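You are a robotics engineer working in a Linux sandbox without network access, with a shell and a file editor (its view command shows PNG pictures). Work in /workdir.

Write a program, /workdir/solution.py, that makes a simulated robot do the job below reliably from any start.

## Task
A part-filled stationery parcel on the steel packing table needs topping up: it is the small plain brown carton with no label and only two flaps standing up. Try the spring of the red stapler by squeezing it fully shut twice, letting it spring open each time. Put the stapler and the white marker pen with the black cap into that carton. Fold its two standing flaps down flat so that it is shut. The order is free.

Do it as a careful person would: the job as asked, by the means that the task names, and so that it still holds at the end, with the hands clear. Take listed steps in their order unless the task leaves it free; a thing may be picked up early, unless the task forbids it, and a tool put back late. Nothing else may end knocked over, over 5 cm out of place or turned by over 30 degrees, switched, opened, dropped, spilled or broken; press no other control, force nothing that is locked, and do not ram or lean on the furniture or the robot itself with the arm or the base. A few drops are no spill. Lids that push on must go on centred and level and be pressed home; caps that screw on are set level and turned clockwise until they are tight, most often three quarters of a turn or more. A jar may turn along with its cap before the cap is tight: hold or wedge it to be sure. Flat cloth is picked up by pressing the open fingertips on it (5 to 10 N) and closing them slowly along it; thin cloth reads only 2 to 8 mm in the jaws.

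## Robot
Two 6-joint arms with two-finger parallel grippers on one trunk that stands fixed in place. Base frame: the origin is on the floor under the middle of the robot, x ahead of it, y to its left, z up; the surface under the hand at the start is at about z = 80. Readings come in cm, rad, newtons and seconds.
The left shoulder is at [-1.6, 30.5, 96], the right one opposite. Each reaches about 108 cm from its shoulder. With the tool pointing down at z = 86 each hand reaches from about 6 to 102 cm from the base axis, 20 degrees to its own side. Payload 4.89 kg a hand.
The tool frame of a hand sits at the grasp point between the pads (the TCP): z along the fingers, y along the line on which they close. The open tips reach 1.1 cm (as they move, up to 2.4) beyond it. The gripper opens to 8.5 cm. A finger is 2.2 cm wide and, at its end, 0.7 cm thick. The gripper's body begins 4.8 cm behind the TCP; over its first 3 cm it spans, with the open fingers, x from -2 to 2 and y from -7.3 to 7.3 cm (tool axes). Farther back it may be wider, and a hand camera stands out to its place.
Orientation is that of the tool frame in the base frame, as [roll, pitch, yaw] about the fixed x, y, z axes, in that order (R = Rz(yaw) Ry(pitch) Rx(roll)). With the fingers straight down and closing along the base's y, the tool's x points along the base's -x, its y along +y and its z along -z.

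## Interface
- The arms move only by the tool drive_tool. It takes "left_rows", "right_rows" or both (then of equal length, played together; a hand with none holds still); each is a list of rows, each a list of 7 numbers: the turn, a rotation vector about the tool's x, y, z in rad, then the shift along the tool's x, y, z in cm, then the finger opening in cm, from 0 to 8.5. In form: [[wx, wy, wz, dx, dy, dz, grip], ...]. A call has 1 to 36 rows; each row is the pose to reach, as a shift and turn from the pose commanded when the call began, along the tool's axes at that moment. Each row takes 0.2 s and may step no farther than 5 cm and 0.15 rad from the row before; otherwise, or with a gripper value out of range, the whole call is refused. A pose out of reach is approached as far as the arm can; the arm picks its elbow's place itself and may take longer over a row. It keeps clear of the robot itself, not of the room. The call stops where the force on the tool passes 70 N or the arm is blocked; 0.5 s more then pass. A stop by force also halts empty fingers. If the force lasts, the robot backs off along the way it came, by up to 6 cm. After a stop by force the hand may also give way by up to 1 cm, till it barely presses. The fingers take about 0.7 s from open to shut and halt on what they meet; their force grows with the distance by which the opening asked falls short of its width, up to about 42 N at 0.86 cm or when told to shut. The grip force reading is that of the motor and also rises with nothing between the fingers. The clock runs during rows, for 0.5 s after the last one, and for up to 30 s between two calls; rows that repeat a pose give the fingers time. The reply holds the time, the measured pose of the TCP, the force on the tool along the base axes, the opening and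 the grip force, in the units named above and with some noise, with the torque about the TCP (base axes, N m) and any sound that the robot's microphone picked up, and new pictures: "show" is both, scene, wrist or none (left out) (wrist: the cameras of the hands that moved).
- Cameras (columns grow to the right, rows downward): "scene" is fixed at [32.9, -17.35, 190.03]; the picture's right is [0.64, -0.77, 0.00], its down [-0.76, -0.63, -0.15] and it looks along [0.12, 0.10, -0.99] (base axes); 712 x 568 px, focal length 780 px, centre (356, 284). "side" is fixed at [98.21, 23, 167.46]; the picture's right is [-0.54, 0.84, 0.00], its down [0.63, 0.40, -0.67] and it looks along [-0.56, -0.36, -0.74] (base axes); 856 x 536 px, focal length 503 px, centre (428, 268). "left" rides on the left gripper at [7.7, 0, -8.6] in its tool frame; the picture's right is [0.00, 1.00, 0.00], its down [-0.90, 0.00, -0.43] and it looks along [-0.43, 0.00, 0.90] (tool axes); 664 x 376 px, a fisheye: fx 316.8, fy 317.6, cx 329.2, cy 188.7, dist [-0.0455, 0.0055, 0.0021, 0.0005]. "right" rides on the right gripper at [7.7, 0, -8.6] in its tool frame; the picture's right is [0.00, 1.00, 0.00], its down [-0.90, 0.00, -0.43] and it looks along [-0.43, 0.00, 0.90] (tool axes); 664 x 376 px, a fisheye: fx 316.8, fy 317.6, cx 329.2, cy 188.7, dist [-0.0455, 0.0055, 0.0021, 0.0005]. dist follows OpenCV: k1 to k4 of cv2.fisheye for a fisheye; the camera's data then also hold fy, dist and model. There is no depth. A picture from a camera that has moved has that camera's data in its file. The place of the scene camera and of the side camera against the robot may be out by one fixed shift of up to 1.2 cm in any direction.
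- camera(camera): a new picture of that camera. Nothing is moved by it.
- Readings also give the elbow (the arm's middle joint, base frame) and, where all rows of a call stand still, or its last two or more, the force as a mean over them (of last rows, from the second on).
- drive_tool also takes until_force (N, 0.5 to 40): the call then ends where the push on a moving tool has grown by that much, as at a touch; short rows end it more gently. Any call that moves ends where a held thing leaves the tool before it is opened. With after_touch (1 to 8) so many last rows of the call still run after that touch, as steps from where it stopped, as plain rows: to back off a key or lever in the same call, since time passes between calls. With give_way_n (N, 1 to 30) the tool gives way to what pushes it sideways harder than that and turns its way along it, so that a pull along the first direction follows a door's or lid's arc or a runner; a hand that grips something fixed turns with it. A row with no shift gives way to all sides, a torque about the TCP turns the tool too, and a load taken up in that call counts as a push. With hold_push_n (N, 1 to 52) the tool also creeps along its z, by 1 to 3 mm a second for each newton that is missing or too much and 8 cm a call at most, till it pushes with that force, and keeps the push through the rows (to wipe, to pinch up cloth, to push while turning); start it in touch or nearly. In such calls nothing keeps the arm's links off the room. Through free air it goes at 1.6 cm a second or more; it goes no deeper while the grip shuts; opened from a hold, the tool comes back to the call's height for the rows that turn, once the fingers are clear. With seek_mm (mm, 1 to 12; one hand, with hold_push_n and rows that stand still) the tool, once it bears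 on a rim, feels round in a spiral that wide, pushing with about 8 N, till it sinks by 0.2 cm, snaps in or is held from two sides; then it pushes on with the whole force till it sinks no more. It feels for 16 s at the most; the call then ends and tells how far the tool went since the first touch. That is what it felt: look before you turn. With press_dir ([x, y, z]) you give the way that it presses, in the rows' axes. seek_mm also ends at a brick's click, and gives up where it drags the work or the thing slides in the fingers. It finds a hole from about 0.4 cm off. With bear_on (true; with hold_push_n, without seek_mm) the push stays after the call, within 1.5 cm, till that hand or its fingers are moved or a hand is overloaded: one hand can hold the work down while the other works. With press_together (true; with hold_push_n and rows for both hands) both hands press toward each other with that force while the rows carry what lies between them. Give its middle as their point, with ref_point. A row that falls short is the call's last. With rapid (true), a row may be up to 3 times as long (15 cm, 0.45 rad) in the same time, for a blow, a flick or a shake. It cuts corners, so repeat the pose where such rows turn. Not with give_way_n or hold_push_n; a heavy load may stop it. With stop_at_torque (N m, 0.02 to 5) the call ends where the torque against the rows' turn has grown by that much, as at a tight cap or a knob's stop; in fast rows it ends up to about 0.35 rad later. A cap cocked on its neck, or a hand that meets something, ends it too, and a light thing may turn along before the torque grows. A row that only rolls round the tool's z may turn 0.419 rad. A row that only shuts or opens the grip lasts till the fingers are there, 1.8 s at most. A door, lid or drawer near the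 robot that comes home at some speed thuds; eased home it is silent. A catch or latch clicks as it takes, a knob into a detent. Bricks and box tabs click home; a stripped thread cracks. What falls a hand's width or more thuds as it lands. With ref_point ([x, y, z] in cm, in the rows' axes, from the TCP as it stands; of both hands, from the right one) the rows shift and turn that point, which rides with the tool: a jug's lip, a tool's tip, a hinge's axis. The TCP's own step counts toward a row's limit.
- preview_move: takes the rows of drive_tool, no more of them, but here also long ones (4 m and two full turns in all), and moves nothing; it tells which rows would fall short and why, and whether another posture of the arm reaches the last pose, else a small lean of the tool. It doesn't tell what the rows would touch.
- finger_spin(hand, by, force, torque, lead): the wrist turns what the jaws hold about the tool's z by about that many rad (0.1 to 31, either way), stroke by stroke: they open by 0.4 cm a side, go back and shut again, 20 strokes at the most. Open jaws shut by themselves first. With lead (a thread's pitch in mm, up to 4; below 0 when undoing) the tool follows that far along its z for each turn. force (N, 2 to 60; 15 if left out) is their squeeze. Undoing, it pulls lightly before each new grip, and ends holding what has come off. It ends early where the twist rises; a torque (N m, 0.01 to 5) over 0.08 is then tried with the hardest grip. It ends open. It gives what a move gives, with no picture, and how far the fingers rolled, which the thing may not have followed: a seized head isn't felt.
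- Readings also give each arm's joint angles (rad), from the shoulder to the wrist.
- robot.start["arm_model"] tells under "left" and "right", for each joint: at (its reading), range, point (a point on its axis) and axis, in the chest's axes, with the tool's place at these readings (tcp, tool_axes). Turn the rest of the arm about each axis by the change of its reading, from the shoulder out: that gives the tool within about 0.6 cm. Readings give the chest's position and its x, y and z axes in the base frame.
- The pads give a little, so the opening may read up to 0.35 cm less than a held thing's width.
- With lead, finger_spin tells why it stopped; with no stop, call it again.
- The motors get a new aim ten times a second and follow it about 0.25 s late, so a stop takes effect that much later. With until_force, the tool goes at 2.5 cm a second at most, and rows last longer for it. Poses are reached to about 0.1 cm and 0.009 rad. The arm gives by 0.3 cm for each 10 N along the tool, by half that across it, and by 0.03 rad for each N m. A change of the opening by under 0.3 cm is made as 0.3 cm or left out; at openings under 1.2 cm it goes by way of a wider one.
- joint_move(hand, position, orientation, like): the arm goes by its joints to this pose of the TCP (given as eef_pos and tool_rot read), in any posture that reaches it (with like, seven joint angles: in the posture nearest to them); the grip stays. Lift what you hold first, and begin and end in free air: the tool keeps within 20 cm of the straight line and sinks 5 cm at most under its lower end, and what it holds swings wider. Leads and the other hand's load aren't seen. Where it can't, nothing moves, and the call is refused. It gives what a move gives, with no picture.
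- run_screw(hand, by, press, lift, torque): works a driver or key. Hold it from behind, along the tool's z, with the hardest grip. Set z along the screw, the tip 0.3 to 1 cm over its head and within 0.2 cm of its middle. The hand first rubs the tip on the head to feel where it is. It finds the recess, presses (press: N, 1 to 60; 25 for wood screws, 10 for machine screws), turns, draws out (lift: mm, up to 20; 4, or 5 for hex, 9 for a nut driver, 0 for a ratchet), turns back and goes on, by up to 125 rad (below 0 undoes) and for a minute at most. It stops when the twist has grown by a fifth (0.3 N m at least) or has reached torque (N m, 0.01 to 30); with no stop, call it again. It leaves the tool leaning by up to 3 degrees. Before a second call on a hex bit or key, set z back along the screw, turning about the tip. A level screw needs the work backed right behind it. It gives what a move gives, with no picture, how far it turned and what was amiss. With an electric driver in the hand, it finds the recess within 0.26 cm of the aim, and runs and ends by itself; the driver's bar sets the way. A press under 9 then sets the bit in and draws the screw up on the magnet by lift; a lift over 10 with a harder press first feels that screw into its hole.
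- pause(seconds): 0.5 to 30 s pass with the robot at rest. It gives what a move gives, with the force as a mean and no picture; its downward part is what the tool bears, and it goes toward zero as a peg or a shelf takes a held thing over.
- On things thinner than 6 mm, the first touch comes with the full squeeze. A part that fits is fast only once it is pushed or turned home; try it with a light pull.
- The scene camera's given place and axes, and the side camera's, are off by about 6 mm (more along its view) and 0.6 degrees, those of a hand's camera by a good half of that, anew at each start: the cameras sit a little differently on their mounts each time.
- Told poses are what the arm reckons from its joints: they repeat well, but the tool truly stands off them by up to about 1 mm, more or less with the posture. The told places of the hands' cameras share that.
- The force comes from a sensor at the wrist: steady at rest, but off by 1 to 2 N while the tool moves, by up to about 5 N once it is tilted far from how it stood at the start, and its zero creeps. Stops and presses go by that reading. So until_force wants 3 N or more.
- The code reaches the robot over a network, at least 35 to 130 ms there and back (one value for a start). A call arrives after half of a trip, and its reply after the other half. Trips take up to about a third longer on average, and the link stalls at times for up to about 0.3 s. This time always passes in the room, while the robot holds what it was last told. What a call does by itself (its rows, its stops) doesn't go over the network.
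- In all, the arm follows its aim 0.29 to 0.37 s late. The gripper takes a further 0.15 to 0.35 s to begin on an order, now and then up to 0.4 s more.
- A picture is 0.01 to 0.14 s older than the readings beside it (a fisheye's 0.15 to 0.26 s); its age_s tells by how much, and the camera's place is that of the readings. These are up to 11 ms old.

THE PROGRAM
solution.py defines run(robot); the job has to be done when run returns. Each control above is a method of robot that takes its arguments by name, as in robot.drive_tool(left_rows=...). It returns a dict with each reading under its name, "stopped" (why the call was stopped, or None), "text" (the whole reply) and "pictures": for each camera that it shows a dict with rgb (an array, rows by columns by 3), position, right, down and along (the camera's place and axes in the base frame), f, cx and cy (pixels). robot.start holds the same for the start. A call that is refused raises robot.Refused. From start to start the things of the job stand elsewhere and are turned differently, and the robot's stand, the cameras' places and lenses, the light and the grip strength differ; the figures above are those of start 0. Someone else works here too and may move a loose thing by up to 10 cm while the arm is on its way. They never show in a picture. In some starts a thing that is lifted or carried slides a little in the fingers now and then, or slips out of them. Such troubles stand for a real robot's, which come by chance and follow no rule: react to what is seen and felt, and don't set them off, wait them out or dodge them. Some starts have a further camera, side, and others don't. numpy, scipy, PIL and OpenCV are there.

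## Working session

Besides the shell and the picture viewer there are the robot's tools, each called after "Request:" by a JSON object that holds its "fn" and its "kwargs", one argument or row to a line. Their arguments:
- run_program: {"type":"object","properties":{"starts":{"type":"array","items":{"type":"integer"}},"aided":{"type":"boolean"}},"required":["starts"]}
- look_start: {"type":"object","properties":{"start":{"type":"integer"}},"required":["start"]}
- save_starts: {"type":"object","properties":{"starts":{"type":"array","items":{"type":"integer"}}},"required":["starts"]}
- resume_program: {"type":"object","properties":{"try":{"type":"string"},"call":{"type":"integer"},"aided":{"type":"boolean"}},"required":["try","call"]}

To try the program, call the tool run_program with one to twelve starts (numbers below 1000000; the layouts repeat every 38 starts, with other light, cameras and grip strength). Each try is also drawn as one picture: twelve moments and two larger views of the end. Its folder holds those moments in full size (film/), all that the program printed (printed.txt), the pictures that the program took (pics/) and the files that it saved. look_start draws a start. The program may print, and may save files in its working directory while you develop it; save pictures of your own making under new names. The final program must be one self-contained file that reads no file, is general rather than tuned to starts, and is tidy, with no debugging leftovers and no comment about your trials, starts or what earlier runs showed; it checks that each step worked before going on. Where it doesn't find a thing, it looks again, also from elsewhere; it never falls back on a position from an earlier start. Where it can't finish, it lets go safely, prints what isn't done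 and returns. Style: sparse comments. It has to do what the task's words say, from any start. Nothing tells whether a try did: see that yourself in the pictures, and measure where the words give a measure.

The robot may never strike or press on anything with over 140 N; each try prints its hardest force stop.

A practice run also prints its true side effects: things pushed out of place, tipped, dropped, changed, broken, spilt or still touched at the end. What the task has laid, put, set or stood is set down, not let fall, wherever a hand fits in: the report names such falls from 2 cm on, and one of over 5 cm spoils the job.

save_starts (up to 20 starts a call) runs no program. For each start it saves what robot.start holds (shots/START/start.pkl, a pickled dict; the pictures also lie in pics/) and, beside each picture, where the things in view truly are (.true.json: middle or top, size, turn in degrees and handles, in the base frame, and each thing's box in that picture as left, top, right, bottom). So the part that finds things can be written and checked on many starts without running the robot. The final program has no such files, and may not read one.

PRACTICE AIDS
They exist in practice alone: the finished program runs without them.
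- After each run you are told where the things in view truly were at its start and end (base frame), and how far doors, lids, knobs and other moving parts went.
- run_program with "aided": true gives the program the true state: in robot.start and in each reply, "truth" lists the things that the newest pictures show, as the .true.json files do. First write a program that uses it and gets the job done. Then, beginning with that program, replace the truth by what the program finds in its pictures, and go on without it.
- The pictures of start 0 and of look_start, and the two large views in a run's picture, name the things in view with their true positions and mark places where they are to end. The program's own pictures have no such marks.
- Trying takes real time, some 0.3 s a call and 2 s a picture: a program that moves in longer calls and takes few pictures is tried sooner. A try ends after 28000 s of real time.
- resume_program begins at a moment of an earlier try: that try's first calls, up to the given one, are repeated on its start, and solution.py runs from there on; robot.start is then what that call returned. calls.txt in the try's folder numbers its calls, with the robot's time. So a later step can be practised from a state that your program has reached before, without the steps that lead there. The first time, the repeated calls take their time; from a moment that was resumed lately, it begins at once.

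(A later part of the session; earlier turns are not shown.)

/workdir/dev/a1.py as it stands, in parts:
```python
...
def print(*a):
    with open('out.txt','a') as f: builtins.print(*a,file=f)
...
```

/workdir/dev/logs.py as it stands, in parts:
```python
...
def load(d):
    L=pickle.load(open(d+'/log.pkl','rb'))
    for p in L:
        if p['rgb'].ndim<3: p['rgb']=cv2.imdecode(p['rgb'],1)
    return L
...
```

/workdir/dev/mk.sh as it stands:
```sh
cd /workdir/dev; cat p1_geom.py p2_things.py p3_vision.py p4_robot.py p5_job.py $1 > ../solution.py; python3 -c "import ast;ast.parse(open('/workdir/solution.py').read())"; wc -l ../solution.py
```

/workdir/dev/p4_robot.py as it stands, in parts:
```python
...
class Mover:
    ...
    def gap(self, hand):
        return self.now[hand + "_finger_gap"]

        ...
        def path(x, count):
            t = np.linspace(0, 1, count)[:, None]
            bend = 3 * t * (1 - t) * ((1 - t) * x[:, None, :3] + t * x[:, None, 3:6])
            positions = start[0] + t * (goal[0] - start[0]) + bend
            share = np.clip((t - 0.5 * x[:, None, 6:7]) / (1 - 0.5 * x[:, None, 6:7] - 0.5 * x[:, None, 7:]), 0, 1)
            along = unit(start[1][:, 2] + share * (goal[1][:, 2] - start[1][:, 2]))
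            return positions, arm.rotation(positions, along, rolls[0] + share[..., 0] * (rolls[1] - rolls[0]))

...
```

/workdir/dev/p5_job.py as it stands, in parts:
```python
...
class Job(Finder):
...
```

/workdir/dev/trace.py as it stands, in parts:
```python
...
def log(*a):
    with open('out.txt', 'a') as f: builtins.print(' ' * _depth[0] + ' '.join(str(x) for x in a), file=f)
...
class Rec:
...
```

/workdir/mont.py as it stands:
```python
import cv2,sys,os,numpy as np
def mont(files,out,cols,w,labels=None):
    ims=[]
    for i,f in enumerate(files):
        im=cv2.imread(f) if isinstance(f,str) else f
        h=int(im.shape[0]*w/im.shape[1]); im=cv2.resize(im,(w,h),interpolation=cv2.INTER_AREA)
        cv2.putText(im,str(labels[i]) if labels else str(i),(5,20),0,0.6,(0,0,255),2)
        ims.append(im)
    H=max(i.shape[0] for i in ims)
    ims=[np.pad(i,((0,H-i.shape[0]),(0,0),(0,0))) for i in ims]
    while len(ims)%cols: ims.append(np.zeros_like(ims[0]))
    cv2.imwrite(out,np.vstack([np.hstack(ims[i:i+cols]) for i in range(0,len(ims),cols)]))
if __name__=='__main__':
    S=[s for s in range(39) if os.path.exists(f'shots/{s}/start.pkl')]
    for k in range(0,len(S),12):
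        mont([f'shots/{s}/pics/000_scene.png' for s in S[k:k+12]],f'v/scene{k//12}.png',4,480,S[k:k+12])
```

```bash
cd /workdir && for s in 36 7 19 1; do echo == $s; cut -c1-150 runs/010_start$s/out.txt | grep "truth\|^ *!\|False\|END\|plan_berth\|packed\|lid_op"; done
```

```text
== 36
  plan_berth left [ 0.72  0.84 -0.75 -0.8 ] = (([ 53.3  -39.11  86.5 ]) 1.18)
  # truth marker pen [54.5, -9.3, 80.9] -92.0 -> [53.7, -39.0, 103.3] 43.0 20
  ! t=90 left [52.0, -39.48, 89.07] [0.1, 0.5, 0.6] 1.68 ['stopped in row 14 (left hand): the force on the tool changed by as much as was asked; the '
  straight left [ 52.02 -39.5   88.5 ] = False
   # truth marker pen [53.7, -39.0, 103.3] 43.0 -> [53.5, -39.1, 86.6] 43.0 18
   packed marker = (([ 52.73 -39.09  86.5 ]) 0.60)
 ! t=123 left [45.33, -6.48, 86.85] [-0.1, 5.2, 8.5] 0.0 ['heard: thud']
 ! t=137 left [45.31, -6.46, 86.84] [-1.3, 6.1, 10.6] 0.0 ['heard: thud']
  plan_berth right [ 0.58 -1.5   0.35  0.46] = (([ 48.93 -37.93  85.6 ]) 0.44)
  # truth stapler [45.8, -10.7, 81.6] -87.0 -> [49.3, -37.7, 103.8] -143.0 3
  ! t=194 right [49.36, -37.65, 91.0] [1.3, -0.3, -1.1] 3.51 ['stopped in row 13 (right hand): the force on the tool changed by as much as was asked; 
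  straight right [ 49.34 -37.61  90.47] = False
   # truth stapler [49.3, -37.7, 103.8] -143.0 -> [49.3, -37.7, 87.2] -143.0 0
   packed stapler = (([ 48.99 -37.88  85.6 ]) 0.86)
  ! t=219 right [54.62, -37.38, 102.38] [0.4, 0.1, 0.7] 0.0 ['stopped in row 13 (right hand): the force on the tool changed by as much as was asked; t
  straight right [ 54.67 -37.38 101.9 ] = False
  ! t=236 right [47.05, -38.01, 102.38] [0.3, -0.2, 0.7] 0.0 ['heard: thud', 'stopped in row 13 (right hand): the force on the tool changed by as much
  straight right [ 47.02 -37.97 101.9 ] = False
 lid_opening  = 0.25
 lid_opening  = 0.25
END carton [ 50.84 -37.67   0.08] [-0.24  0.05] {'right': array([ 0.14, -0.48, -0.23])} cpu 14
== 7
  plan_berth left [-2.46 -0.25  0.27  0.81] = (([ 57.79 -36.18  86.5 ]) 1.07)
  # truth marker pen [64.1, -0.2, 80.9] 111.0 -> [57.8, -36.0, 103.3] -136.0 21
   # truth marker pen [57.8, -36.0, 103.3] -136.0 -> [57.8, -36.0, 86.5] -135.0 18
   packed marker = (([ 57.41 -36.07  86.5 ]) 0.55)
 touch_cover left [49.12 -2.74 87.8 ] = False
  # truth stapler [52.0, -5.4, 81.6] -38.0 -> [46.7, 1.3, 81.6] -36.0 0
  still_there left stapler = False
 < close_in False
  still_there left stapler = False
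 < close_in False
 ! t=151 left [43.71, 3.86, 86.86] [-5.0, 3.2, 11.7] 0.0 ['heard: thud']
 ! t=164 left [43.61, 3.89, 86.87] [-4.7, 3.2, 10.3] 0.0 ['heard: thud']
  plan_berth right [-2.54  0.66 -0.8  -0.04] = (([ 54.13 -33.68  85.6 ]) 1.02)
  # truth stapler [46.8, 1.2, 81.6] -36.0 -> [54.1, -33.7, 104.1] 39.0 1
   # truth stapler [54.1, -33.7, 104.1] 39.0 -> [54.2, -33.6, 87.2] 40.0 0
   packed stapler = (([ 54.21 -33.72  85.6 ]) 0.94)
  ! t=260 right [59.57, -34.27, 102.45] [0.0, -0.8, 0.1] 0.0 ['stopped in row 12 (right hand): the force on the tool changed by as much as was asked; 
  straight right [ 59.52 -34.27 101.9 ] = False
  ! t=276 right [51.87, -34.78, 102.46] [0.0, -0.9, 0.4] 0.0 ['heard: thud', 'stopped in row 12 (right hand): the force on the tool changed by as much
  straight right [ 51.87 -34.82 101.9 ] = False
 lid_opening  = 0.25
 lid_opening  = 0.25
END carton [ 55.69 -34.54   0.07] [ 0.02 -0.  ] {'right': array([ 0.08, -0.05, -0.02])} cpu 15
== 19
  plan_berth left [ 0.7  -0.68  0.38  0.49] = (([ 43.59 -17.52  86.5 ]) 0.78)
  # truth marker pen [45.8, 13.3, 80.9] -50.0 -> [43.8, -17.6, 103.4] 47.0 15
   # truth marker pen [43.8, -17.6, 103.4] 47.0 -> [43.7, -17.6, 86.5] 47.0 18
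   packed marker = (([ 43.35 -17.69  86.5 ]) 0.66)
 ! t=138 left [32.67, -0.68, 86.89] [-4.2, -0.5, 10.6] 0.0 ['heard: thud']
 ! t=151 left [32.5, -0.73, 86.83] [-5.5, 2.0, 11.8] 0.0 ['heard: thud']
  plan_berth left [ 0.67  0.38 -0.58 -0.98] = (([ 47.12 -19.53  85.6 ]) 1.09)
  # truth stapler [36.8, -1.4, 81.6] -9.0 -> [46.9, -19.8, 104.2] -135.0 1
  ! t=211 left [47.53, -19.04, 90.61] [0.0, 0.0, -2.5] 3.52 ['stopped in row 14 (left hand): the force on the tool changed by as much as was asked; th
  straight left [ 47.56 -19.09  90.51] = False
   # truth stapler [46.9, -19.8, 104.2] -135.0 -> [46.9, -19.8, 87.2] -135.0 0
   packed stapler = (([ 46.75 -19.65  85.6 ]) 0.91)
  ! t=245 right [49.89, -18.53, 102.43] [0.0, 0.5, -0.1] 0.0 ['heard: thud', 'stopped in row 12 (right hand): the force on the tool changed by as much
  straight right [ 49.91 -18.51 101.9 ] = False
  ! t=262 right [42.34, -19.36, 102.42] [0.7, 0.4, 1.1] 0.0 ['heard: thud', 'stopped in row 12 (right hand): the force on the tool changed by as much 
  straight right [ 42.28 -19.35 101.9 ] = False
 lid_opening  = 0.50
 lid_opening  = 0.75
END carton [ 46.1  -18.93   0.11] [-0.06  0.04] {'left': array([-0.16,  0.43,  0.21]), 'right': array([-0.01,  0.13,  0.06])} cpu 16
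== 1
  plan_berth left [ 2.62 -0.07  0.11  0.93] = (([ 48.71 -19.2   86.5 ]) 1.21)
  # truth marker pen [67.8, -3.2, 80.9] 79.0 -> [49.1, -19.2, 103.4] 40.0 19
   # truth marker pen [49.1, -19.2, 103.4] 40.0 -> [49.1, -19.1, 86.5] 40.0 18
   packed marker = (([ 48.8  -19.12  86.5 ]) 0.68)
 ! t=134 left [53.19, 25.34, 86.79] [1.7, 4.4, 7.5] 0.0 ['heard: thud']
 ! t=149 left [53.19, 25.29, 86.75] [1.6, 5.2, 8.9] 0.0 ['heard: thud']
  plan_berth left [ 0.57  0.44 -0.68 -0.07] = (([ 51.89 -22.    85.6 ]) 1.23)
  # truth stapler [53.5, 20.5, 81.6] -86.0 -> [51.6, -22.1, 104.2] -143.0 1
   # truth stapler [51.6, -22.1, 104.2] -143.0 -> [51.5, -22.2, 87.2] -143.0 0
   packed stapler = (([ 51.7  -21.98  85.6 ]) 0.98)
  ! t=228 right [54.37, -20.75, 102.4] [0.2, 0.0, 0.9] 0.0 ['heard: thud', 'stopped in row 12 (right hand): the force on the tool changed by as much a
  straight right [ 54.41 -20.77 101.9 ] = False
  ! t=245 right [46.72, -21.38, 102.38] [0.2, 0.0, 1.3] 0.0 ['heard: thud', 'stopped in row 12 (right hand): the force on the tool changed by as much 
  straight right [ 46.76 -21.37 101.9 ] = False
 lid_opening  = 0.25
 lid_opening  = 0.50
END carton [ 50.58 -21.07   0.08] [0.05 0.01] {'left': array([0.25, 0.64, 0.3 ]), 'right': array([ 0.06, -0.03, -0.02])} cpu 14
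```

```bash
cd /workdir && cat > dev/drop.py <<'EOF'

# DEV: let the load fall on the way to the carton
DROPS = {'stapler': 4, 'marker': 0}
FRACTION = (0.15, 0.6)
_rng = np.random.default_rng()
_armed = [False]
_travel = Job.travel
def _travel2(s, hand, goal):
    _armed[0] = bool(s.held[hand]) and DROPS[s.held[hand][0].name] > 0
    try: return _travel(s, hand, goal)
    finally: _armed[0] = False
Job.travel = _travel2
_drive = Rec.drive_tool
def _drive2(s, **k):
    if not _armed[0]: return _drive(s, **k)
    h = 'left' if 'left_rows' in k else 'right'
    DROPS[_job[0].held[h][0].name] -= 1; _armed[0] = False
    rows = k[h + '_rows']; n = max(1, int(len(rows) * _rng.uniform(*FRACTION)))
    rows = [list(r) for r in rows[:n + 3]]
    for r in rows[n - 1:]: r[6] = _job[0].gap(h) + 0.5
    r = _drive(s, **{h + '_rows': rows})
    log('DROP at', r[h + '_eef_pos'], n, len(k[h + '_rows']))
    r = dict(_drive(s, **{h + '_rows': [[0] * 7] * 6})); r['stopped'] = 'left'
    return r
Rec.drive_tool = _drive2
EOF
sh dev/mk.sh "trace.py drop.py"; grep -n "" runs/010_start16/calls.txt | sed -n '1,4p'
```

```text
1262 ../solution.py
1:1 5.1 s drive_tool
2:2 8.2 s drive_tool
3:3 8.3 s camera
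4:4 8.4 s camera
```

Request:
{"fn": "run_program", "kwargs": {
  "starts": [16,1,22],
  "aided": true
}}

```text
start 16: the program ran to its end; ended at 527 s after 196 calls; force stops 0; side effects: none; picture: runs/011_start16/film.png
truly, at the start (base frame, cm): stapler arm middle [55.4, -9.9, 84.1], turned to -0.0 degrees (shut 0.0, open 9.0); stapler middle [55.5, -9.8, 81.6], turned -153.0 degrees; plain parcel carton top [55.7, -38.6, 80.6], turned -86.0 degrees; marker pen middle [61.2, 8.1, 80.9], turned -104.0 degrees; plain parcel carton front flap middle [46.2, -39.3, 104.8], turned to 1.7 degrees (shut 90.0, open -10.0); plain parcel carton back flap middle [65.0, -37.9, 104.8], turned to 3.4 degrees (shut 90.0, open -10.0); plain parcel carton right flap middle [56.3, -47.1, 95.6], turned to 168.0 degrees (shut 90.0, open -10.0); plain parcel carton left flap middle [55.0, -30.1, 95.6], turned to 168.0 degrees (shut 90.0, open -10.0); long parcel carton left flap middle [53.2, -77.1, 104.9], turned to 1.4 degrees (shut 90.0, open -10.0)
truly, at the end (base frame, cm): stapler arm middle [55.4, -37.6, 89.7], turned to -0.0 degrees (shut 0.0, open 9.0); stapler middle [55.5, -37.7, 87.2], turned 145.0 degrees; marker pen middle [53.5, -40.7, 86.6], turned -35.0 degrees; plain parcel carton front flap middle [51.0, -39.0, 99.9], turned to 90.1 degrees (shut 90.0, open -10.0); plain parcel carton back flap middle [60.4, -38.2, 99.9], turned to 90.0 degrees (shut 90.0, open -10.0); long parcel carton left flap middle [53.2, -77.1, 104.9], turned to 1.4 degrees (shut 90.0, open -10.0); long parcel carton front flap middle [42.8, -86.7, 104.7], turned to -10.0 degrees (shut 90.0, open -10.0); plain parcel carton right flap middle [56.3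, -47.2, 95.6], turned to 168.1 degrees (shut 90.0, open -10.0)
truly, parts that move: stapler arm turns from 0 (shut) to 9 (open) degrees: -0 at the start, -0 to 9 on the way, -0 at the end; plain parcel carton front flap turns from 90 (shut) to -10 (open) degrees: 1.7 at the start, 1.7 to 90.1 on the way, 90.1 at the end; plain parcel carton back flap turns from 90 (shut) to -10 (open) degrees: 3.4 at the start, 3.4 to 90.1 on the way, 90 at the end; plain parcel carton right flap turns from 90 (shut) to -10 (open) degrees: 168 at the start, 168 to 168.1 on the way, 168.1 at the end; plain parcel carton left flap turns from 90 (shut) to -10 (open) degrees: 168 at the start, 168 to 168.1 on the way, 168.1 at the end; long parcel carton left flap turns from 90 (shut) to -10 (open) degrees: 1.4 at the start, 1.4 to 1.4 on the way, 1.4 at the end; long parcel carton front flap turns from 90 (shut) to -10 (open) degrees: -10 at the start, -10 to -10 on the way, -10 at the end; rice cracker case front flap turns from 90 (shut) to -10 (open) degrees: 97.2 at the start, 97.2 to 97.2 on the way, 97.2 at the end
Done.

start 1: the program ran to its end; ended at 587 s after 233 calls; force stops 0; side effects: none; picture: runs/011_start1/film.png
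truly, at the start (base frame, cm): stapler arm middle [53.5, 20.4, 84.1], turned to -0.0 degrees (shut 0.0, open 9.0); stapler middle [53.5, 20.6, 81.6], turned -86.0 degrees; plain parcel carton top [50.7, -21.1, 80.6], turned -86.0 degrees; marker pen middle [67.8, -3.2, 80.9], turned 79.0 degrees; plain parcel carton front flap middle [41.2, -21.8, 104.8], turned to 1.7 degrees (shut 90.0, open -10.0); plain parcel carton back flap middle [60.0, -20.4, 104.8], turned to 3.4 degrees (shut 90.0, open -10.0); plain parcel carton right flap middle [51.4, -29.6, 95.6], turned to 168.0 degrees (shut 90.0, open -10.0); plain parcel carton left flap middle [50.0, -12.6, 95.6], turned to 168.0 degrees (shut 90.0, open -10.0); long parcel carton left flap middle [48.2, -59.6, 104.9], turned to 1.4 degrees (shut 90.0, open -10.0); plain parcel carton middle [50.7, -21.1, 90.1], turned -86.0 degrees; brown tape roll middle [50.7, -21.1, 83.1], turned -90.0 degrees; long parcel carton back flap middle [59.7, -67.4, 104.8], turned to -7.0 degrees (shut 90.0, open -10.0)
truly, at the end (base frame, cm): stapler arm middle [60.6, -0.1, 81.8], turned to -0.0 degrees (shut 0.0, open 9.0); stapler middle [63.1, 0.2, 81.9], turned 99.0 degrees; plain parcel carton front flap middle [46.0, -21.5, 99.9], turned to 90.1 degrees (shut 90.0, open -10.0); plain parcel carton back flap middle [55.4, -20.9, 99.9], turned to 90.0 degrees (shut 90.0, open -10.0); long parcel carton front flap middle [37.8, -69.2, 104.7], turned to -10.0 degrees (shut 90.0, open -10.0); long parcel carton left flap middle [48.2, -59.6, 104.9], turned to 1.4 degrees (shut 90.0, open -10.0); long parcel carton right flap middle [49.6, -77.1, 104.9], turned to 0.0 degrees (shut 90.0, open -10.0); long parcel carton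 back flap middle [59.7, -67.4, 104.8], turned to -7.0 degrees (shut 90.0, open -10.0); long parcel carton middle [48.9, -68.3, 90.1], turned -85.0 degrees
truly, parts that move: stapler arm turns from 0 (shut) to 9 (open) degrees: -0 at the start, -0 to 9 on the way, -0 at the end; plain parcel carton front flap turns from 90 (shut) to -10 (open) degrees: 1.7 at the start, 1.7 to 90.1 on the way, 90.1 at the end; plain parcel carton back flap turns from 90 (shut) to -10 (open) degrees: 3.4 at the start, 3.4 to 90.1 on the way, 90 at the end; plain parcel carton right flap turns from 90 (shut) to -10 (open) degrees: 168 at the start, 168 to 168.1 on the way, 168.1 at the end; plain parcel carton left flap turns from 90 (shut) to -10 (open) degrees: 168 at the start, 168 to 168.1 on the way, 168.1 at the end; long parcel carton left flap turns from 90 (shut) to -10 (open) degrees: 1.4 at the start, 1.4 to 1.4 on the way, 1.4 at the end; long parcel carton back flap turns from 90 (shut) to -10 (open) degrees: -7 at the start, -7 to -7 on the way, -7 at the end; long parcel carton front flap turns from 90 (shut) to -10 (open) degrees: -10 at the start, -10 to -10 on the way, -10 at the end
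Done.

start 22: the program ran to its end; ended at 474 s after 178 calls; force stops 0; side effects: none; picture: runs/011_start22/film.png
truly, at the start (base frame, cm): stapler arm middle [54.7, 19.7, 84.1], turned to -0.0 degrees (shut 0.0, open 9.0); stapler middle [54.7, 19.6, 81.6], turned 79.0 degrees; plain parcel carton top [50.7, -22.0, 80.6], turned -86.0 degrees; marker pen middle [65.4, 7.2, 80.9], turned -119.0 degrees; plain parcel carton front flap middle [41.2, -22.7, 104.8], turned to 1.7 degrees (shut 90.0, open -10.0); plain parcel carton back flap middle [60.0, -21.3, 104.8], turned to 3.4 degrees (shut 90.0, open -10.0); plain parcel carton right flap middle [51.4, -30.5, 95.6], turned to 168.0 degrees (shut 90.0, open -10.0); plain parcel carton left flap middle [50.0, -13.5, 95.6], turned to 168.0 degrees (shut 90.0, open -10.0); long parcel carton left flap middle [48.2, -60.5, 104.9], turned to 1.4 degrees (shut 90.0, open -10.0); plain parcel carton middle [50.7, -22.0, 90.1], turned -86.0 degrees; long parcel carton back flap middle [59.7, -68.3, 104.8], turned to -7.0 degrees (shut 90.0, open -10.0); brown tape roll middle [50.7, -22.0, 83.1], turned -90.0 degrees; long parcel carton front flap middle [37.8, -70.1, 104.7], turned to -10.0 degrees (shut 90.0, open -10.0)
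truly, at the end (base frame, cm): stapler arm middle [52.2, -22.9, 89.7], turned to -0.0 degrees (shut 0.0, open 9.0); stapler middle [52.3, -22.8, 87.2], turned -137.0 degrees; marker pen middle [48.1, -21.4, 86.5], turned 45.0 degrees; plain parcel carton front flap middle [46.0, -22.4, 99.9], turned to 90.1 degrees (shut 90.0, open -10.0); plain parcel carton back flap middle [55.4, -21.6, 99.9], turned to 90.0 degrees (shut 90.0, open -10.0); long parcel carton front flap middle [37.8, -70.1, 104.7], turned to -10.0 degrees (shut 90.0, open -10.0); long parcel carton left flap middle [48.2, -60.5, 104.9], turned to 1.4 degrees (shut 90.0, open -10.0); long parcel carton right flap middle [49.6, -78.0, 104.9], turned to 0.0 degrees (shut 90.0, open -10.0); long parcel carton back flap middle [59.7, -68.3, 104.8], turned to -7.0 degrees (shut 90.0, open -10.0); long parcel carton middle [48.9, -69.2, 90.1], turned -85.0 degrees
truly, parts that move: stapler arm turns from 0 (shut) to 9 (open) degrees: -0 at the start, -0 to 9 on the way, -0 at the end; plain parcel carton front flap turns from 90 (shut) to -10 (open) degrees: 1.7 at the start, 1.7 to 90.1 on the way, 90.1 at the end; plain parcel carton back flap turns from 90 (shut) to -10 (open) degrees: 3.4 at the start, 3.4 to 90.1 on the way, 90 at the end; plain parcel carton right flap turns from 90 (shut) to -10 (open) degrees: 168 at the start, 168 to 168.1 on the way, 168.1 at the end; plain parcel carton left flap turns from 90 (shut) to -10 (open) degrees: 168 at the start, 168 to 168.1 on the way, 168.1 at the end; long parcel carton left flap turns from 90 (shut) to -10 (open) degrees: 1.4 at the start, 1.4 to 1.4 on the way, 1.4 at the end; long parcel carton back flap turns from 90 (shut) to -10 (open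) degrees: -7 at the start, -7 to -7 on the way, -7 at the end; long parcel carton front flap turns from 90 (shut) to -10 (open) degrees: -10 at the start, -10 to -10 on the way, -10 at the end
Done.
```

```bash
cd /workdir && for s in 16 22 1; do echo == $s; sed -n '/> pack stapler/,/shut_carton/p' runs/011_start$s/out.txt | cut -c1-130 | grep "truth\|DROP\|False\|> find\|packed\|> confirm"; done; sed -n '/> pack stapler/,/shut_carton/p' runs/011_start1/out.txt | cut -c1-130 | tail -42
```

```text
== 16
  DROP at [60.6, -15.83, 102.23] 9 22
  travel right ([ 53.9  -36.91 107.3 ]) = False
    > find stapler t=254
     # truth stapler [62.3, -14.7, 81.6] -126.0 -> [59.5, -14.0, 81.6] -77.0 0
     > confirm stapler [ 58.57 -12.54   1.82] t=259
  DROP at [51.68, -14.18, 102.22] 4 17
  travel right ([ 55.85 -38.28 107.56]) = False
    > find stapler t=305
     # truth stapler [59.5, -14.0, 81.6] -77.0 -> [52.4, -14.3, 81.6] -77.0 0
     > confirm stapler [ 51.38 -12.88   1.81] t=313
  DROP at [51.97, -15.32, 104.97] 4 15
  travel right ([ 54.93 -37.65 107.42]) = False
    > find stapler t=351
     # truth stapler [52.4, -14.3, 81.6] -77.0 -> [51.7, -14.9, 81.6] -82.0 0
     > confirm stapler [ 50.65 -13.5    1.72] t=358
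  DROP at [49.82, -13.74, 104.15] 6 15
  travel right ([ 55.39 -38.02 107.49]) = False
    > find stapler t=403
     # truth stapler [51.7, -14.9, 81.6] -82.0 -> [48.7, -12.0, 81.6] -104.0 0
     > confirm stapler [ 47.66 -10.6    1.34] t=409
  # truth stapler [48.7, -12.0, 81.6] -104.0 -> [55.5, -37.7, 104.1] 144.0 0
   # truth stapler [55.5, -37.7, 104.1] 144.0 -> [55.5, -37.7, 87.2] 145.0 0
   packed stapler = (([ 55.35 -37.56  85.6 ]) 0.97)
== 22
  DROP at [51.73, 8.03, 106.33] 4 23
  travel left ([ 51.81 -23.23 107.51]) = False
    > find stapler t=188
     # truth stapler [54.7, 19.7, 81.6] 79.0 -> [54.3, 13.8, 81.6] 69.0 0
     > confirm stapler [55.01 13.77 -1.94] t=193
  DROP at [49.74, -0.84, 109.38] 6 21
  travel left ([ 52.07 -23.02 107.47]) = False
    > find stapler t=234
     # truth stapler [54.3, 13.8, 81.6] 69.0 -> [49.8, 1.2, 81.6] 52.0 0
     > confirm stapler [50.49  1.07 -2.22] t=239
  DROP at [51.16, -1.09, 102.76] 4 20
  travel left ([ 52.84 -22.25 107.47]) = False
    > find stapler t=286
     # truth stapler [49.8, 1.2, 81.6] 52.0 -> [50.8, -0.9, 81.6] 54.0 0
     > confirm stapler [51.5  -1.01 -2.19] t=292
  DROP at [56.42, 0.32, 108.22] 11 20
  travel left ([ 52.73 -22.39 107.45]) = False
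    > find stapler t=344
     # truth stapler [50.8, -0.9, 81.6] 54.0 -> [56.9, 0.9, 81.6] 99.0 0
     > confirm stapler [57.62  0.85 -1.41] t=350
  # truth stapler [56.9, 0.9, 81.6] 99.0 -> [52.2, -22.7, 104.1] -137.0 0
   # truth stapler [52.2, -22.7, 104.1] -137.0 -> [52.3, -22.8, 87.2] -137.0 0
   packed stapler = (([ 52.37 -22.8   85.6 ]) 0.84)
== 1
  DROP at [49.72, 3.37, 107.37] 8 24
  travel left ([ 52.67 -21.42 107.53]) = False
    > find stapler t=241
     # truth stapler [46.7, 23.6, 81.6] -119.0 -> [49.3, 9.4, 81.6] -129.0 0
     > confirm stapler [47.73  7.95  0.89] t=246
  DROP at [50.23, -4.01, 110.25] 8 21
  travel left ([ 52.33 -21.7  107.47]) = False
    > find_inside stapler t=288
     # truth stapler [49.3, 9.4, 81.6] -129.0 -> [50.5, 2.6, 81.6] -125.0 0
     packed stapler = (None 0)
     packed stapler = (None 0)
    < find_inside False
    > find stapler t=304
     > confirm stapler [48.89  1.07  0.95] t=311
  DROP at [51.0, -15.69, 108.43] 11 19
  travel left ([ 52.3  -21.71 107.46]) = False
    > find_inside stapler t=351
     # truth stapler [50.5, 2.6, 81.6] -125.0 -> [63.1, 0.2, 81.9] 99.0 91
     packed stapler = (None 0)
     packed stapler = (None 0)
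    < find_inside False
    > find stapler t=369
     > confirm stapler [59.15 -1.27  1.44] t=376
     < confirm False
     > confirm stapler [60.67  0.02 -1.66] t=389
     < confirm False
     > confirm stapler [59.99  1.3   1.76] t=415
     < confirm False
     > confirm stapler [58.78  2.28 -1.53] t=436
     < confirm False
     > confirm stapler [146.51  22.32  -0.16] t=459
      travel left ([122.62  20.65 116.  ]) = False
      travel left ([122.87  30.64 116.  ]) = False
     < confirm False
     > confirm stapler [58.79 -0.11  1.57] t=459
     < confirm False
     > confirm stapler [ 40.69 115.    -0.13] t=490
     < confirm False
     > confirm stapler [ 35.1  124.16  -1.57] t=505
     < confirm False
    < find False
    > find_inside stapler t=524
     packed stapler = (None 0)
     packed stapler = (None 0)
    < find_inside False
      pic 47 left [61.06, 6.86, 116.02]
      pic 48 left [56.57, -2.19, 115.91]
      refit stapler [60.27 -0.32 -1.69] = ([61.61  1.34 -1.71] 0.42)
      refit stapler [60.27 -0.32 -1.69] = ([60.33 -0.29 -1.69] 0.61)
      refit stapler [60.27 -0.32  1.45] = ([59.94  0.61  1.58] 0.60)
      refit stapler [60.27 -0.32  1.45] = ([60.54  0.17  1.47] 0.47)
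     < confirm False
     pic 49 left [36.09, -5.09, 125.06]
     > confirm stapler [146.51  22.32  -0.16] t=459
      travel left ([122.62  20.65 116.  ]) = False
      travel left ([122.87  30.64 116.  ]) = False
     < confirm False
     > confirm stapler [58.79 -0.11  1.57] t=459
      pic 50 right [61.05, -4.65, 116.08]
      pic 51 right [56.48, 4.33, 116.05]
      refit stapler [60.19  0.58  1.74] = ([59.55 -0.06  1.61] 0.45)
      refit stapler [60.19  0.58  1.74] = ([60.22  0.56  1.74] 0.63)
      refit stapler [60.19  0.58  4.89] = ([59.87 -0.49  4.77] 0.60)
      refit stapler [60.19  0.58  4.89] = ([60.47 -0.02  4.89] 0.45)
     < confirm False
     pic 52 left [40.05, 52.04, 124.96]
     > confirm stapler [ 40.69 115.    -0.13] t=490
      pic 53 left [43.17, 108.27, 116.0]
      pic 54 left [33.24, 110.86, 116.03]
     < confirm False
     > confirm stapler [ 35.1  124.16  -1.57] t=505
      pic 55 left [26.2, 113.63, 116.02]
      pic 56 left [36.05, 112.05, 116.04]
     < confirm False
     pic 57 right [40.09, -51.99, 125.02]
    < find False
    > find_inside stapler t=524
     pic 58 right [50.32, -20.04, 124.09]
     pic 59 right [50.76, -22.03, 124.06]
     packed stapler = (None 0)
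     packed stapler = (None 0)
    < find_inside False
   < trace None
  < lost None
 < stow None
< pack None
> shut_carton  t=534
```

```bash
cd /workdir && cat dev/logs.py dev/draw.py | head -70; python3 dev/logs.py 011_start1 47 48 50 51; python3 - <<'EOF'
import pickle
L=pickle.load(open('/workdir/runs/011_start1/log.pkl','rb'))
for k in ('stapler','stapler arm'): print(L[47]['truth'][k])
print([ (i,l['cam']) for i,l in enumerate(L)][34:])
EOF
```

```text
import pickle,cv2,glob,sys
sys.path.insert(0,'/workdir')
from mont import mont
def load(d):
    L=pickle.load(open(d+'/log.pkl','rb'))
    for p in L:
        if p['rgb'].ndim<3: p['rgb']=cv2.imdecode(p['rgb'],1)
    return L
if __name__=='__main__':
    L=load(sys.argv[1]); tags=sys.argv[2:]
    L=[p for p in L if (p['tag'] in tags if tags else p['cam'] in('left','right'))]
    mont([p['rgb'][...,::-1].copy() for p in L],'v/a.png',4,480,[f"{i} {p['tag']} {p['cam']}" for i,p in enumerate(L)])
from lib import *
def pt(v,p): 
    q=v.project(np.asarray(p,float)); return tuple(np.clip(q,-9999,9999).astype(int).tolist())
def dcarton(im,v,x,val,body=True,col=(0,255,0)):
    x=np.r_[x,np.zeros(6-len(x))]
    P=carry(lying(x,TABLE+x[5]),carton_edges(x[None,3:5],body,12).reshape(-1,3))
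    for p in P: cv2.circle(im,pt(v,p),1,col,-1)
    cv2.putText(im,'%.2f'%val,pt(v,vec(x[0],x[1],100)),0,0.8,(255,0,0),2)
def dline(im,v,x,val,h,col):
    a,b=carry(lying(x,h),np.array([[-6.75,0,0],[6.75,0,0]])); cv2.line(im,pt(v,a),pt(v,b),col,1); cv2.circle(im,pt(v,b),4,col,1); cv2.putText(im,'%.2f'%val,pt(v,b),0,0.6,col,2)
{'name': 'stapler', 'centre': [63.1, 0.2, 81.9], 'size': [15.0, 3.8, 3.2], 'yaw': 99.0, 'tilt': 91, 'foot_top_z': [79.9, 83.8]}
{'name': 'stapler arm', 'centre': [60.6, -0.1, 81.8], 'handles': [[59.8, -4.4, 81.8]], 'moves': 'turns', 'axis': [-0.02, 0.0, 1.0], 'pivot': [61.4, 5.9, 81.9], 'now': -0.0, 'shut_open': [0.0, 9.0]}
[(34, 'left'), (35, 'right'), (36, 'right'), (37, 'scene'), (38, 'side'), (39, 'right'), (40, 'right'), (41, 'left'), (42, 'left'), (43, 'left'), (44, 'left'), (45, 'left'), (46, 'right'), (47, 'left'), (48, 'left'), (49, 'left'), (50, 'right'), (51, 'right'), (52, 'left'), (53, 'left'), (54, 'left'), (55, 'left'), (56, 'left'), (57, 'right'), (58, 'right'), (59, 'right'), (60, 'right'), (61, 'right')]Traceback (most recent call last):
  File "/workdir/dev/logs.py", line 10, in <module>
    L=load(sys.argv[1]); tags=sys.argv[2:]
  File "/workdir/dev/logs.py", line 5, in load
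    L=pickle.load(open(d+'/log.pkl','rb'))
                  ~~~~^^^^^^^^^^^^^^^^^^^
FileNotFoundError: [Errno 2] No such file or directory: '011_start1/log.pkl'
```

```bash
cd /workdir && python3 - <<'EOF'
import sys; sys.path.insert(0,'dev')
from logs import *
L=load('runs/011_start1')
mont([L[i]['rgb'][...,::-1].copy() for i in (47,48,37,38)],'v/a.png',2,640,['47','48','scene','side'])
EOF
```

```text
(no output)
```

View /workdir/v/a.png

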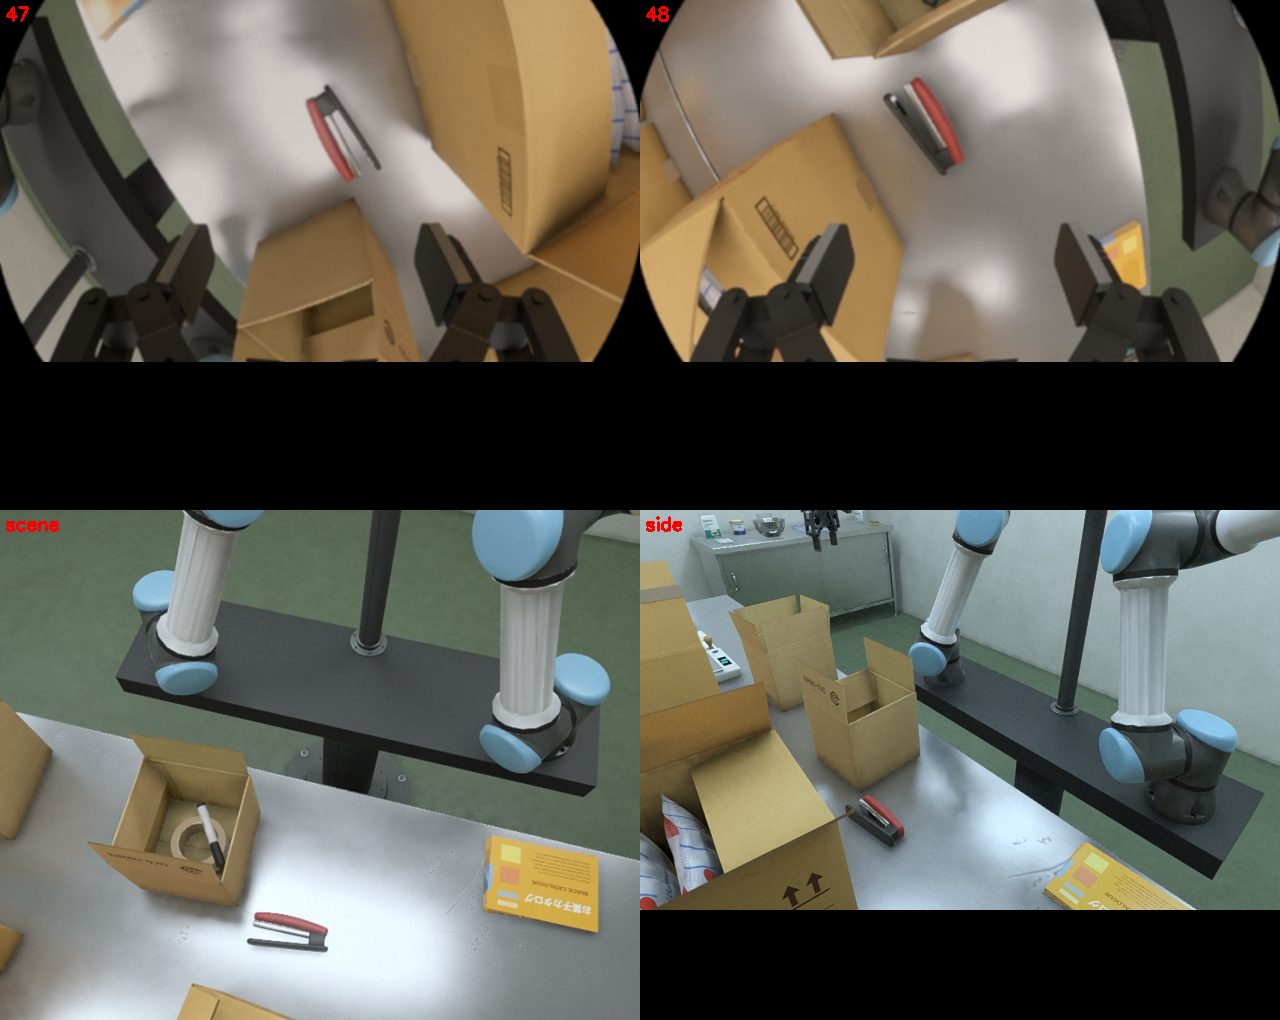

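```bash
cd /workdir && for d in runs/0*_start*; do if [ -f $d/out.txt ]; then echo "$d: $(grep -c 'still_there.*False' $d/out.txt) moved-looks; $(grep -h 'left the tool' $d/out.txt | cut -c1-75 | tr -s ' ' | tr '\n' ';') $(grep -h '< pick_up False' $d/out.txt | wc -l) failed picks"; fi; done; grep -h "truth" runs/011_start22/out.txt | head -4;  grep -h "truth" runs/011_start16/out.txt | head -4; grep -h truth runs/011_start1/out.txt | head -4
```

```text
runs/006_start1: 0 moved-looks;  0 failed picks
runs/006_start11: 0 moved-looks;  0 failed picks
runs/006_start13: 0 moved-looks;  0 failed picks
runs/006_start16: 0 moved-looks;  0 failed picks
runs/006_start19: 0 moved-looks;  0 failed picks
runs/006_start23: 0 moved-looks;  0 failed picks
runs/006_start26: 0 moved-looks;  0 failed picks
runs/006_start30: 0 moved-looks;  0 failed picks
runs/006_start36: 0 moved-looks;  0 failed picks
runs/006_start37: 0 moved-looks;  0 failed picks
runs/006_start4: 0 moved-looks;  t=90 ['stopped in row 7 (right hand): the held thing left the tool; the; 0 failed picks
runs/006_start7: 0 moved-looks;  t=35 ['stopped in row 9 (right hand): the held thing left the tool; the; 0 failed picks
runs/007_start26: 0 moved-looks;  0 failed picks
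runs/008_start13: 0 moved-looks;  0 failed picks
runs/008_start26: 0 moved-looks;  0 failed picks
runs/008_start36: 0 moved-looks;  0 failed picks
runs/009_start13: 1 moved-looks;  0 failed picks
runs/009_start26: 1 moved-looks;  ! t=174 left [31.53, 40.99, 93.49] [-0.4, 0.0, -0.6] 0.0 ['stopped in row; 1 failed picks
runs/009_start36: 0 moved-looks;  0 failed picks
runs/010_start1: 0 moved-looks;  0 failed picks
runs/010_start16: 1 moved-looks;  0 failed picks
runs/010_start19: 0 moved-looks;  0 failed picks
runs/010_start22: 0 moved-looks;  ! t=81 left [58.66, 2.08, 103.12] [0.5, 0.5, -0.3] 0.0 ['heard: thud', 's; 0 failed picks
runs/010_start36: 0 moved-looks;  0 failed picks
runs/010_start7: 2 moved-looks;  0 failed picks
runs/011_start1: 1 moved-looks;  0 failed picks
runs/011_start16: 1 moved-looks;  0 failed picks
runs/011_start22: 0 moved-looks;  0 failed picks
  # truth marker pen [65.4, 7.2, 80.9] -119.0 -> [48.1, -21.5, 103.4] 45.0 7
   # truth marker pen [48.1, -21.5, 103.4] 45.0 -> [48.1, -21.4, 86.5] 45.0 0
     # truth stapler [54.7, 19.7, 81.6] 79.0 -> [54.3, 13.8, 81.6] 69.0 0
     # truth stapler [54.3, 13.8, 81.6] 69.0 -> [49.8, 1.2, 81.6] 52.0 0
  # truth marker pen [61.2, 8.1, 80.9] -104.0 -> [53.5, -40.7, 103.3] -35.0 21
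   # truth marker pen [53.5, -40.7, 103.3] -35.0 -> [53.5, -40.7, 86.6] -35.0 18
  # truth stapler [55.5, -9.8, 81.6] -153.0 -> [62.3, -14.6, 81.6] -126.0 0
     # truth stapler [62.3, -14.7, 81.6] -126.0 -> [59.5, -14.0, 81.6] -77.0 0
  # truth marker pen [67.8, -3.2, 80.9] 79.0 -> [48.8, -18.9, 102.9] 38.0 30
   # truth marker pen [48.8, -18.9, 102.9] 38.0 -> [49.0, -19.1, 86.4] 37.0 36
  # truth stapler [53.5, 20.6, 81.6] -86.0 -> [46.7, 23.6, 81.6] -119.0 0
     # truth stapler [46.7, 23.6, 81.6] -119.0 -> [49.3, 9.4, 81.6] -129.0 0
```

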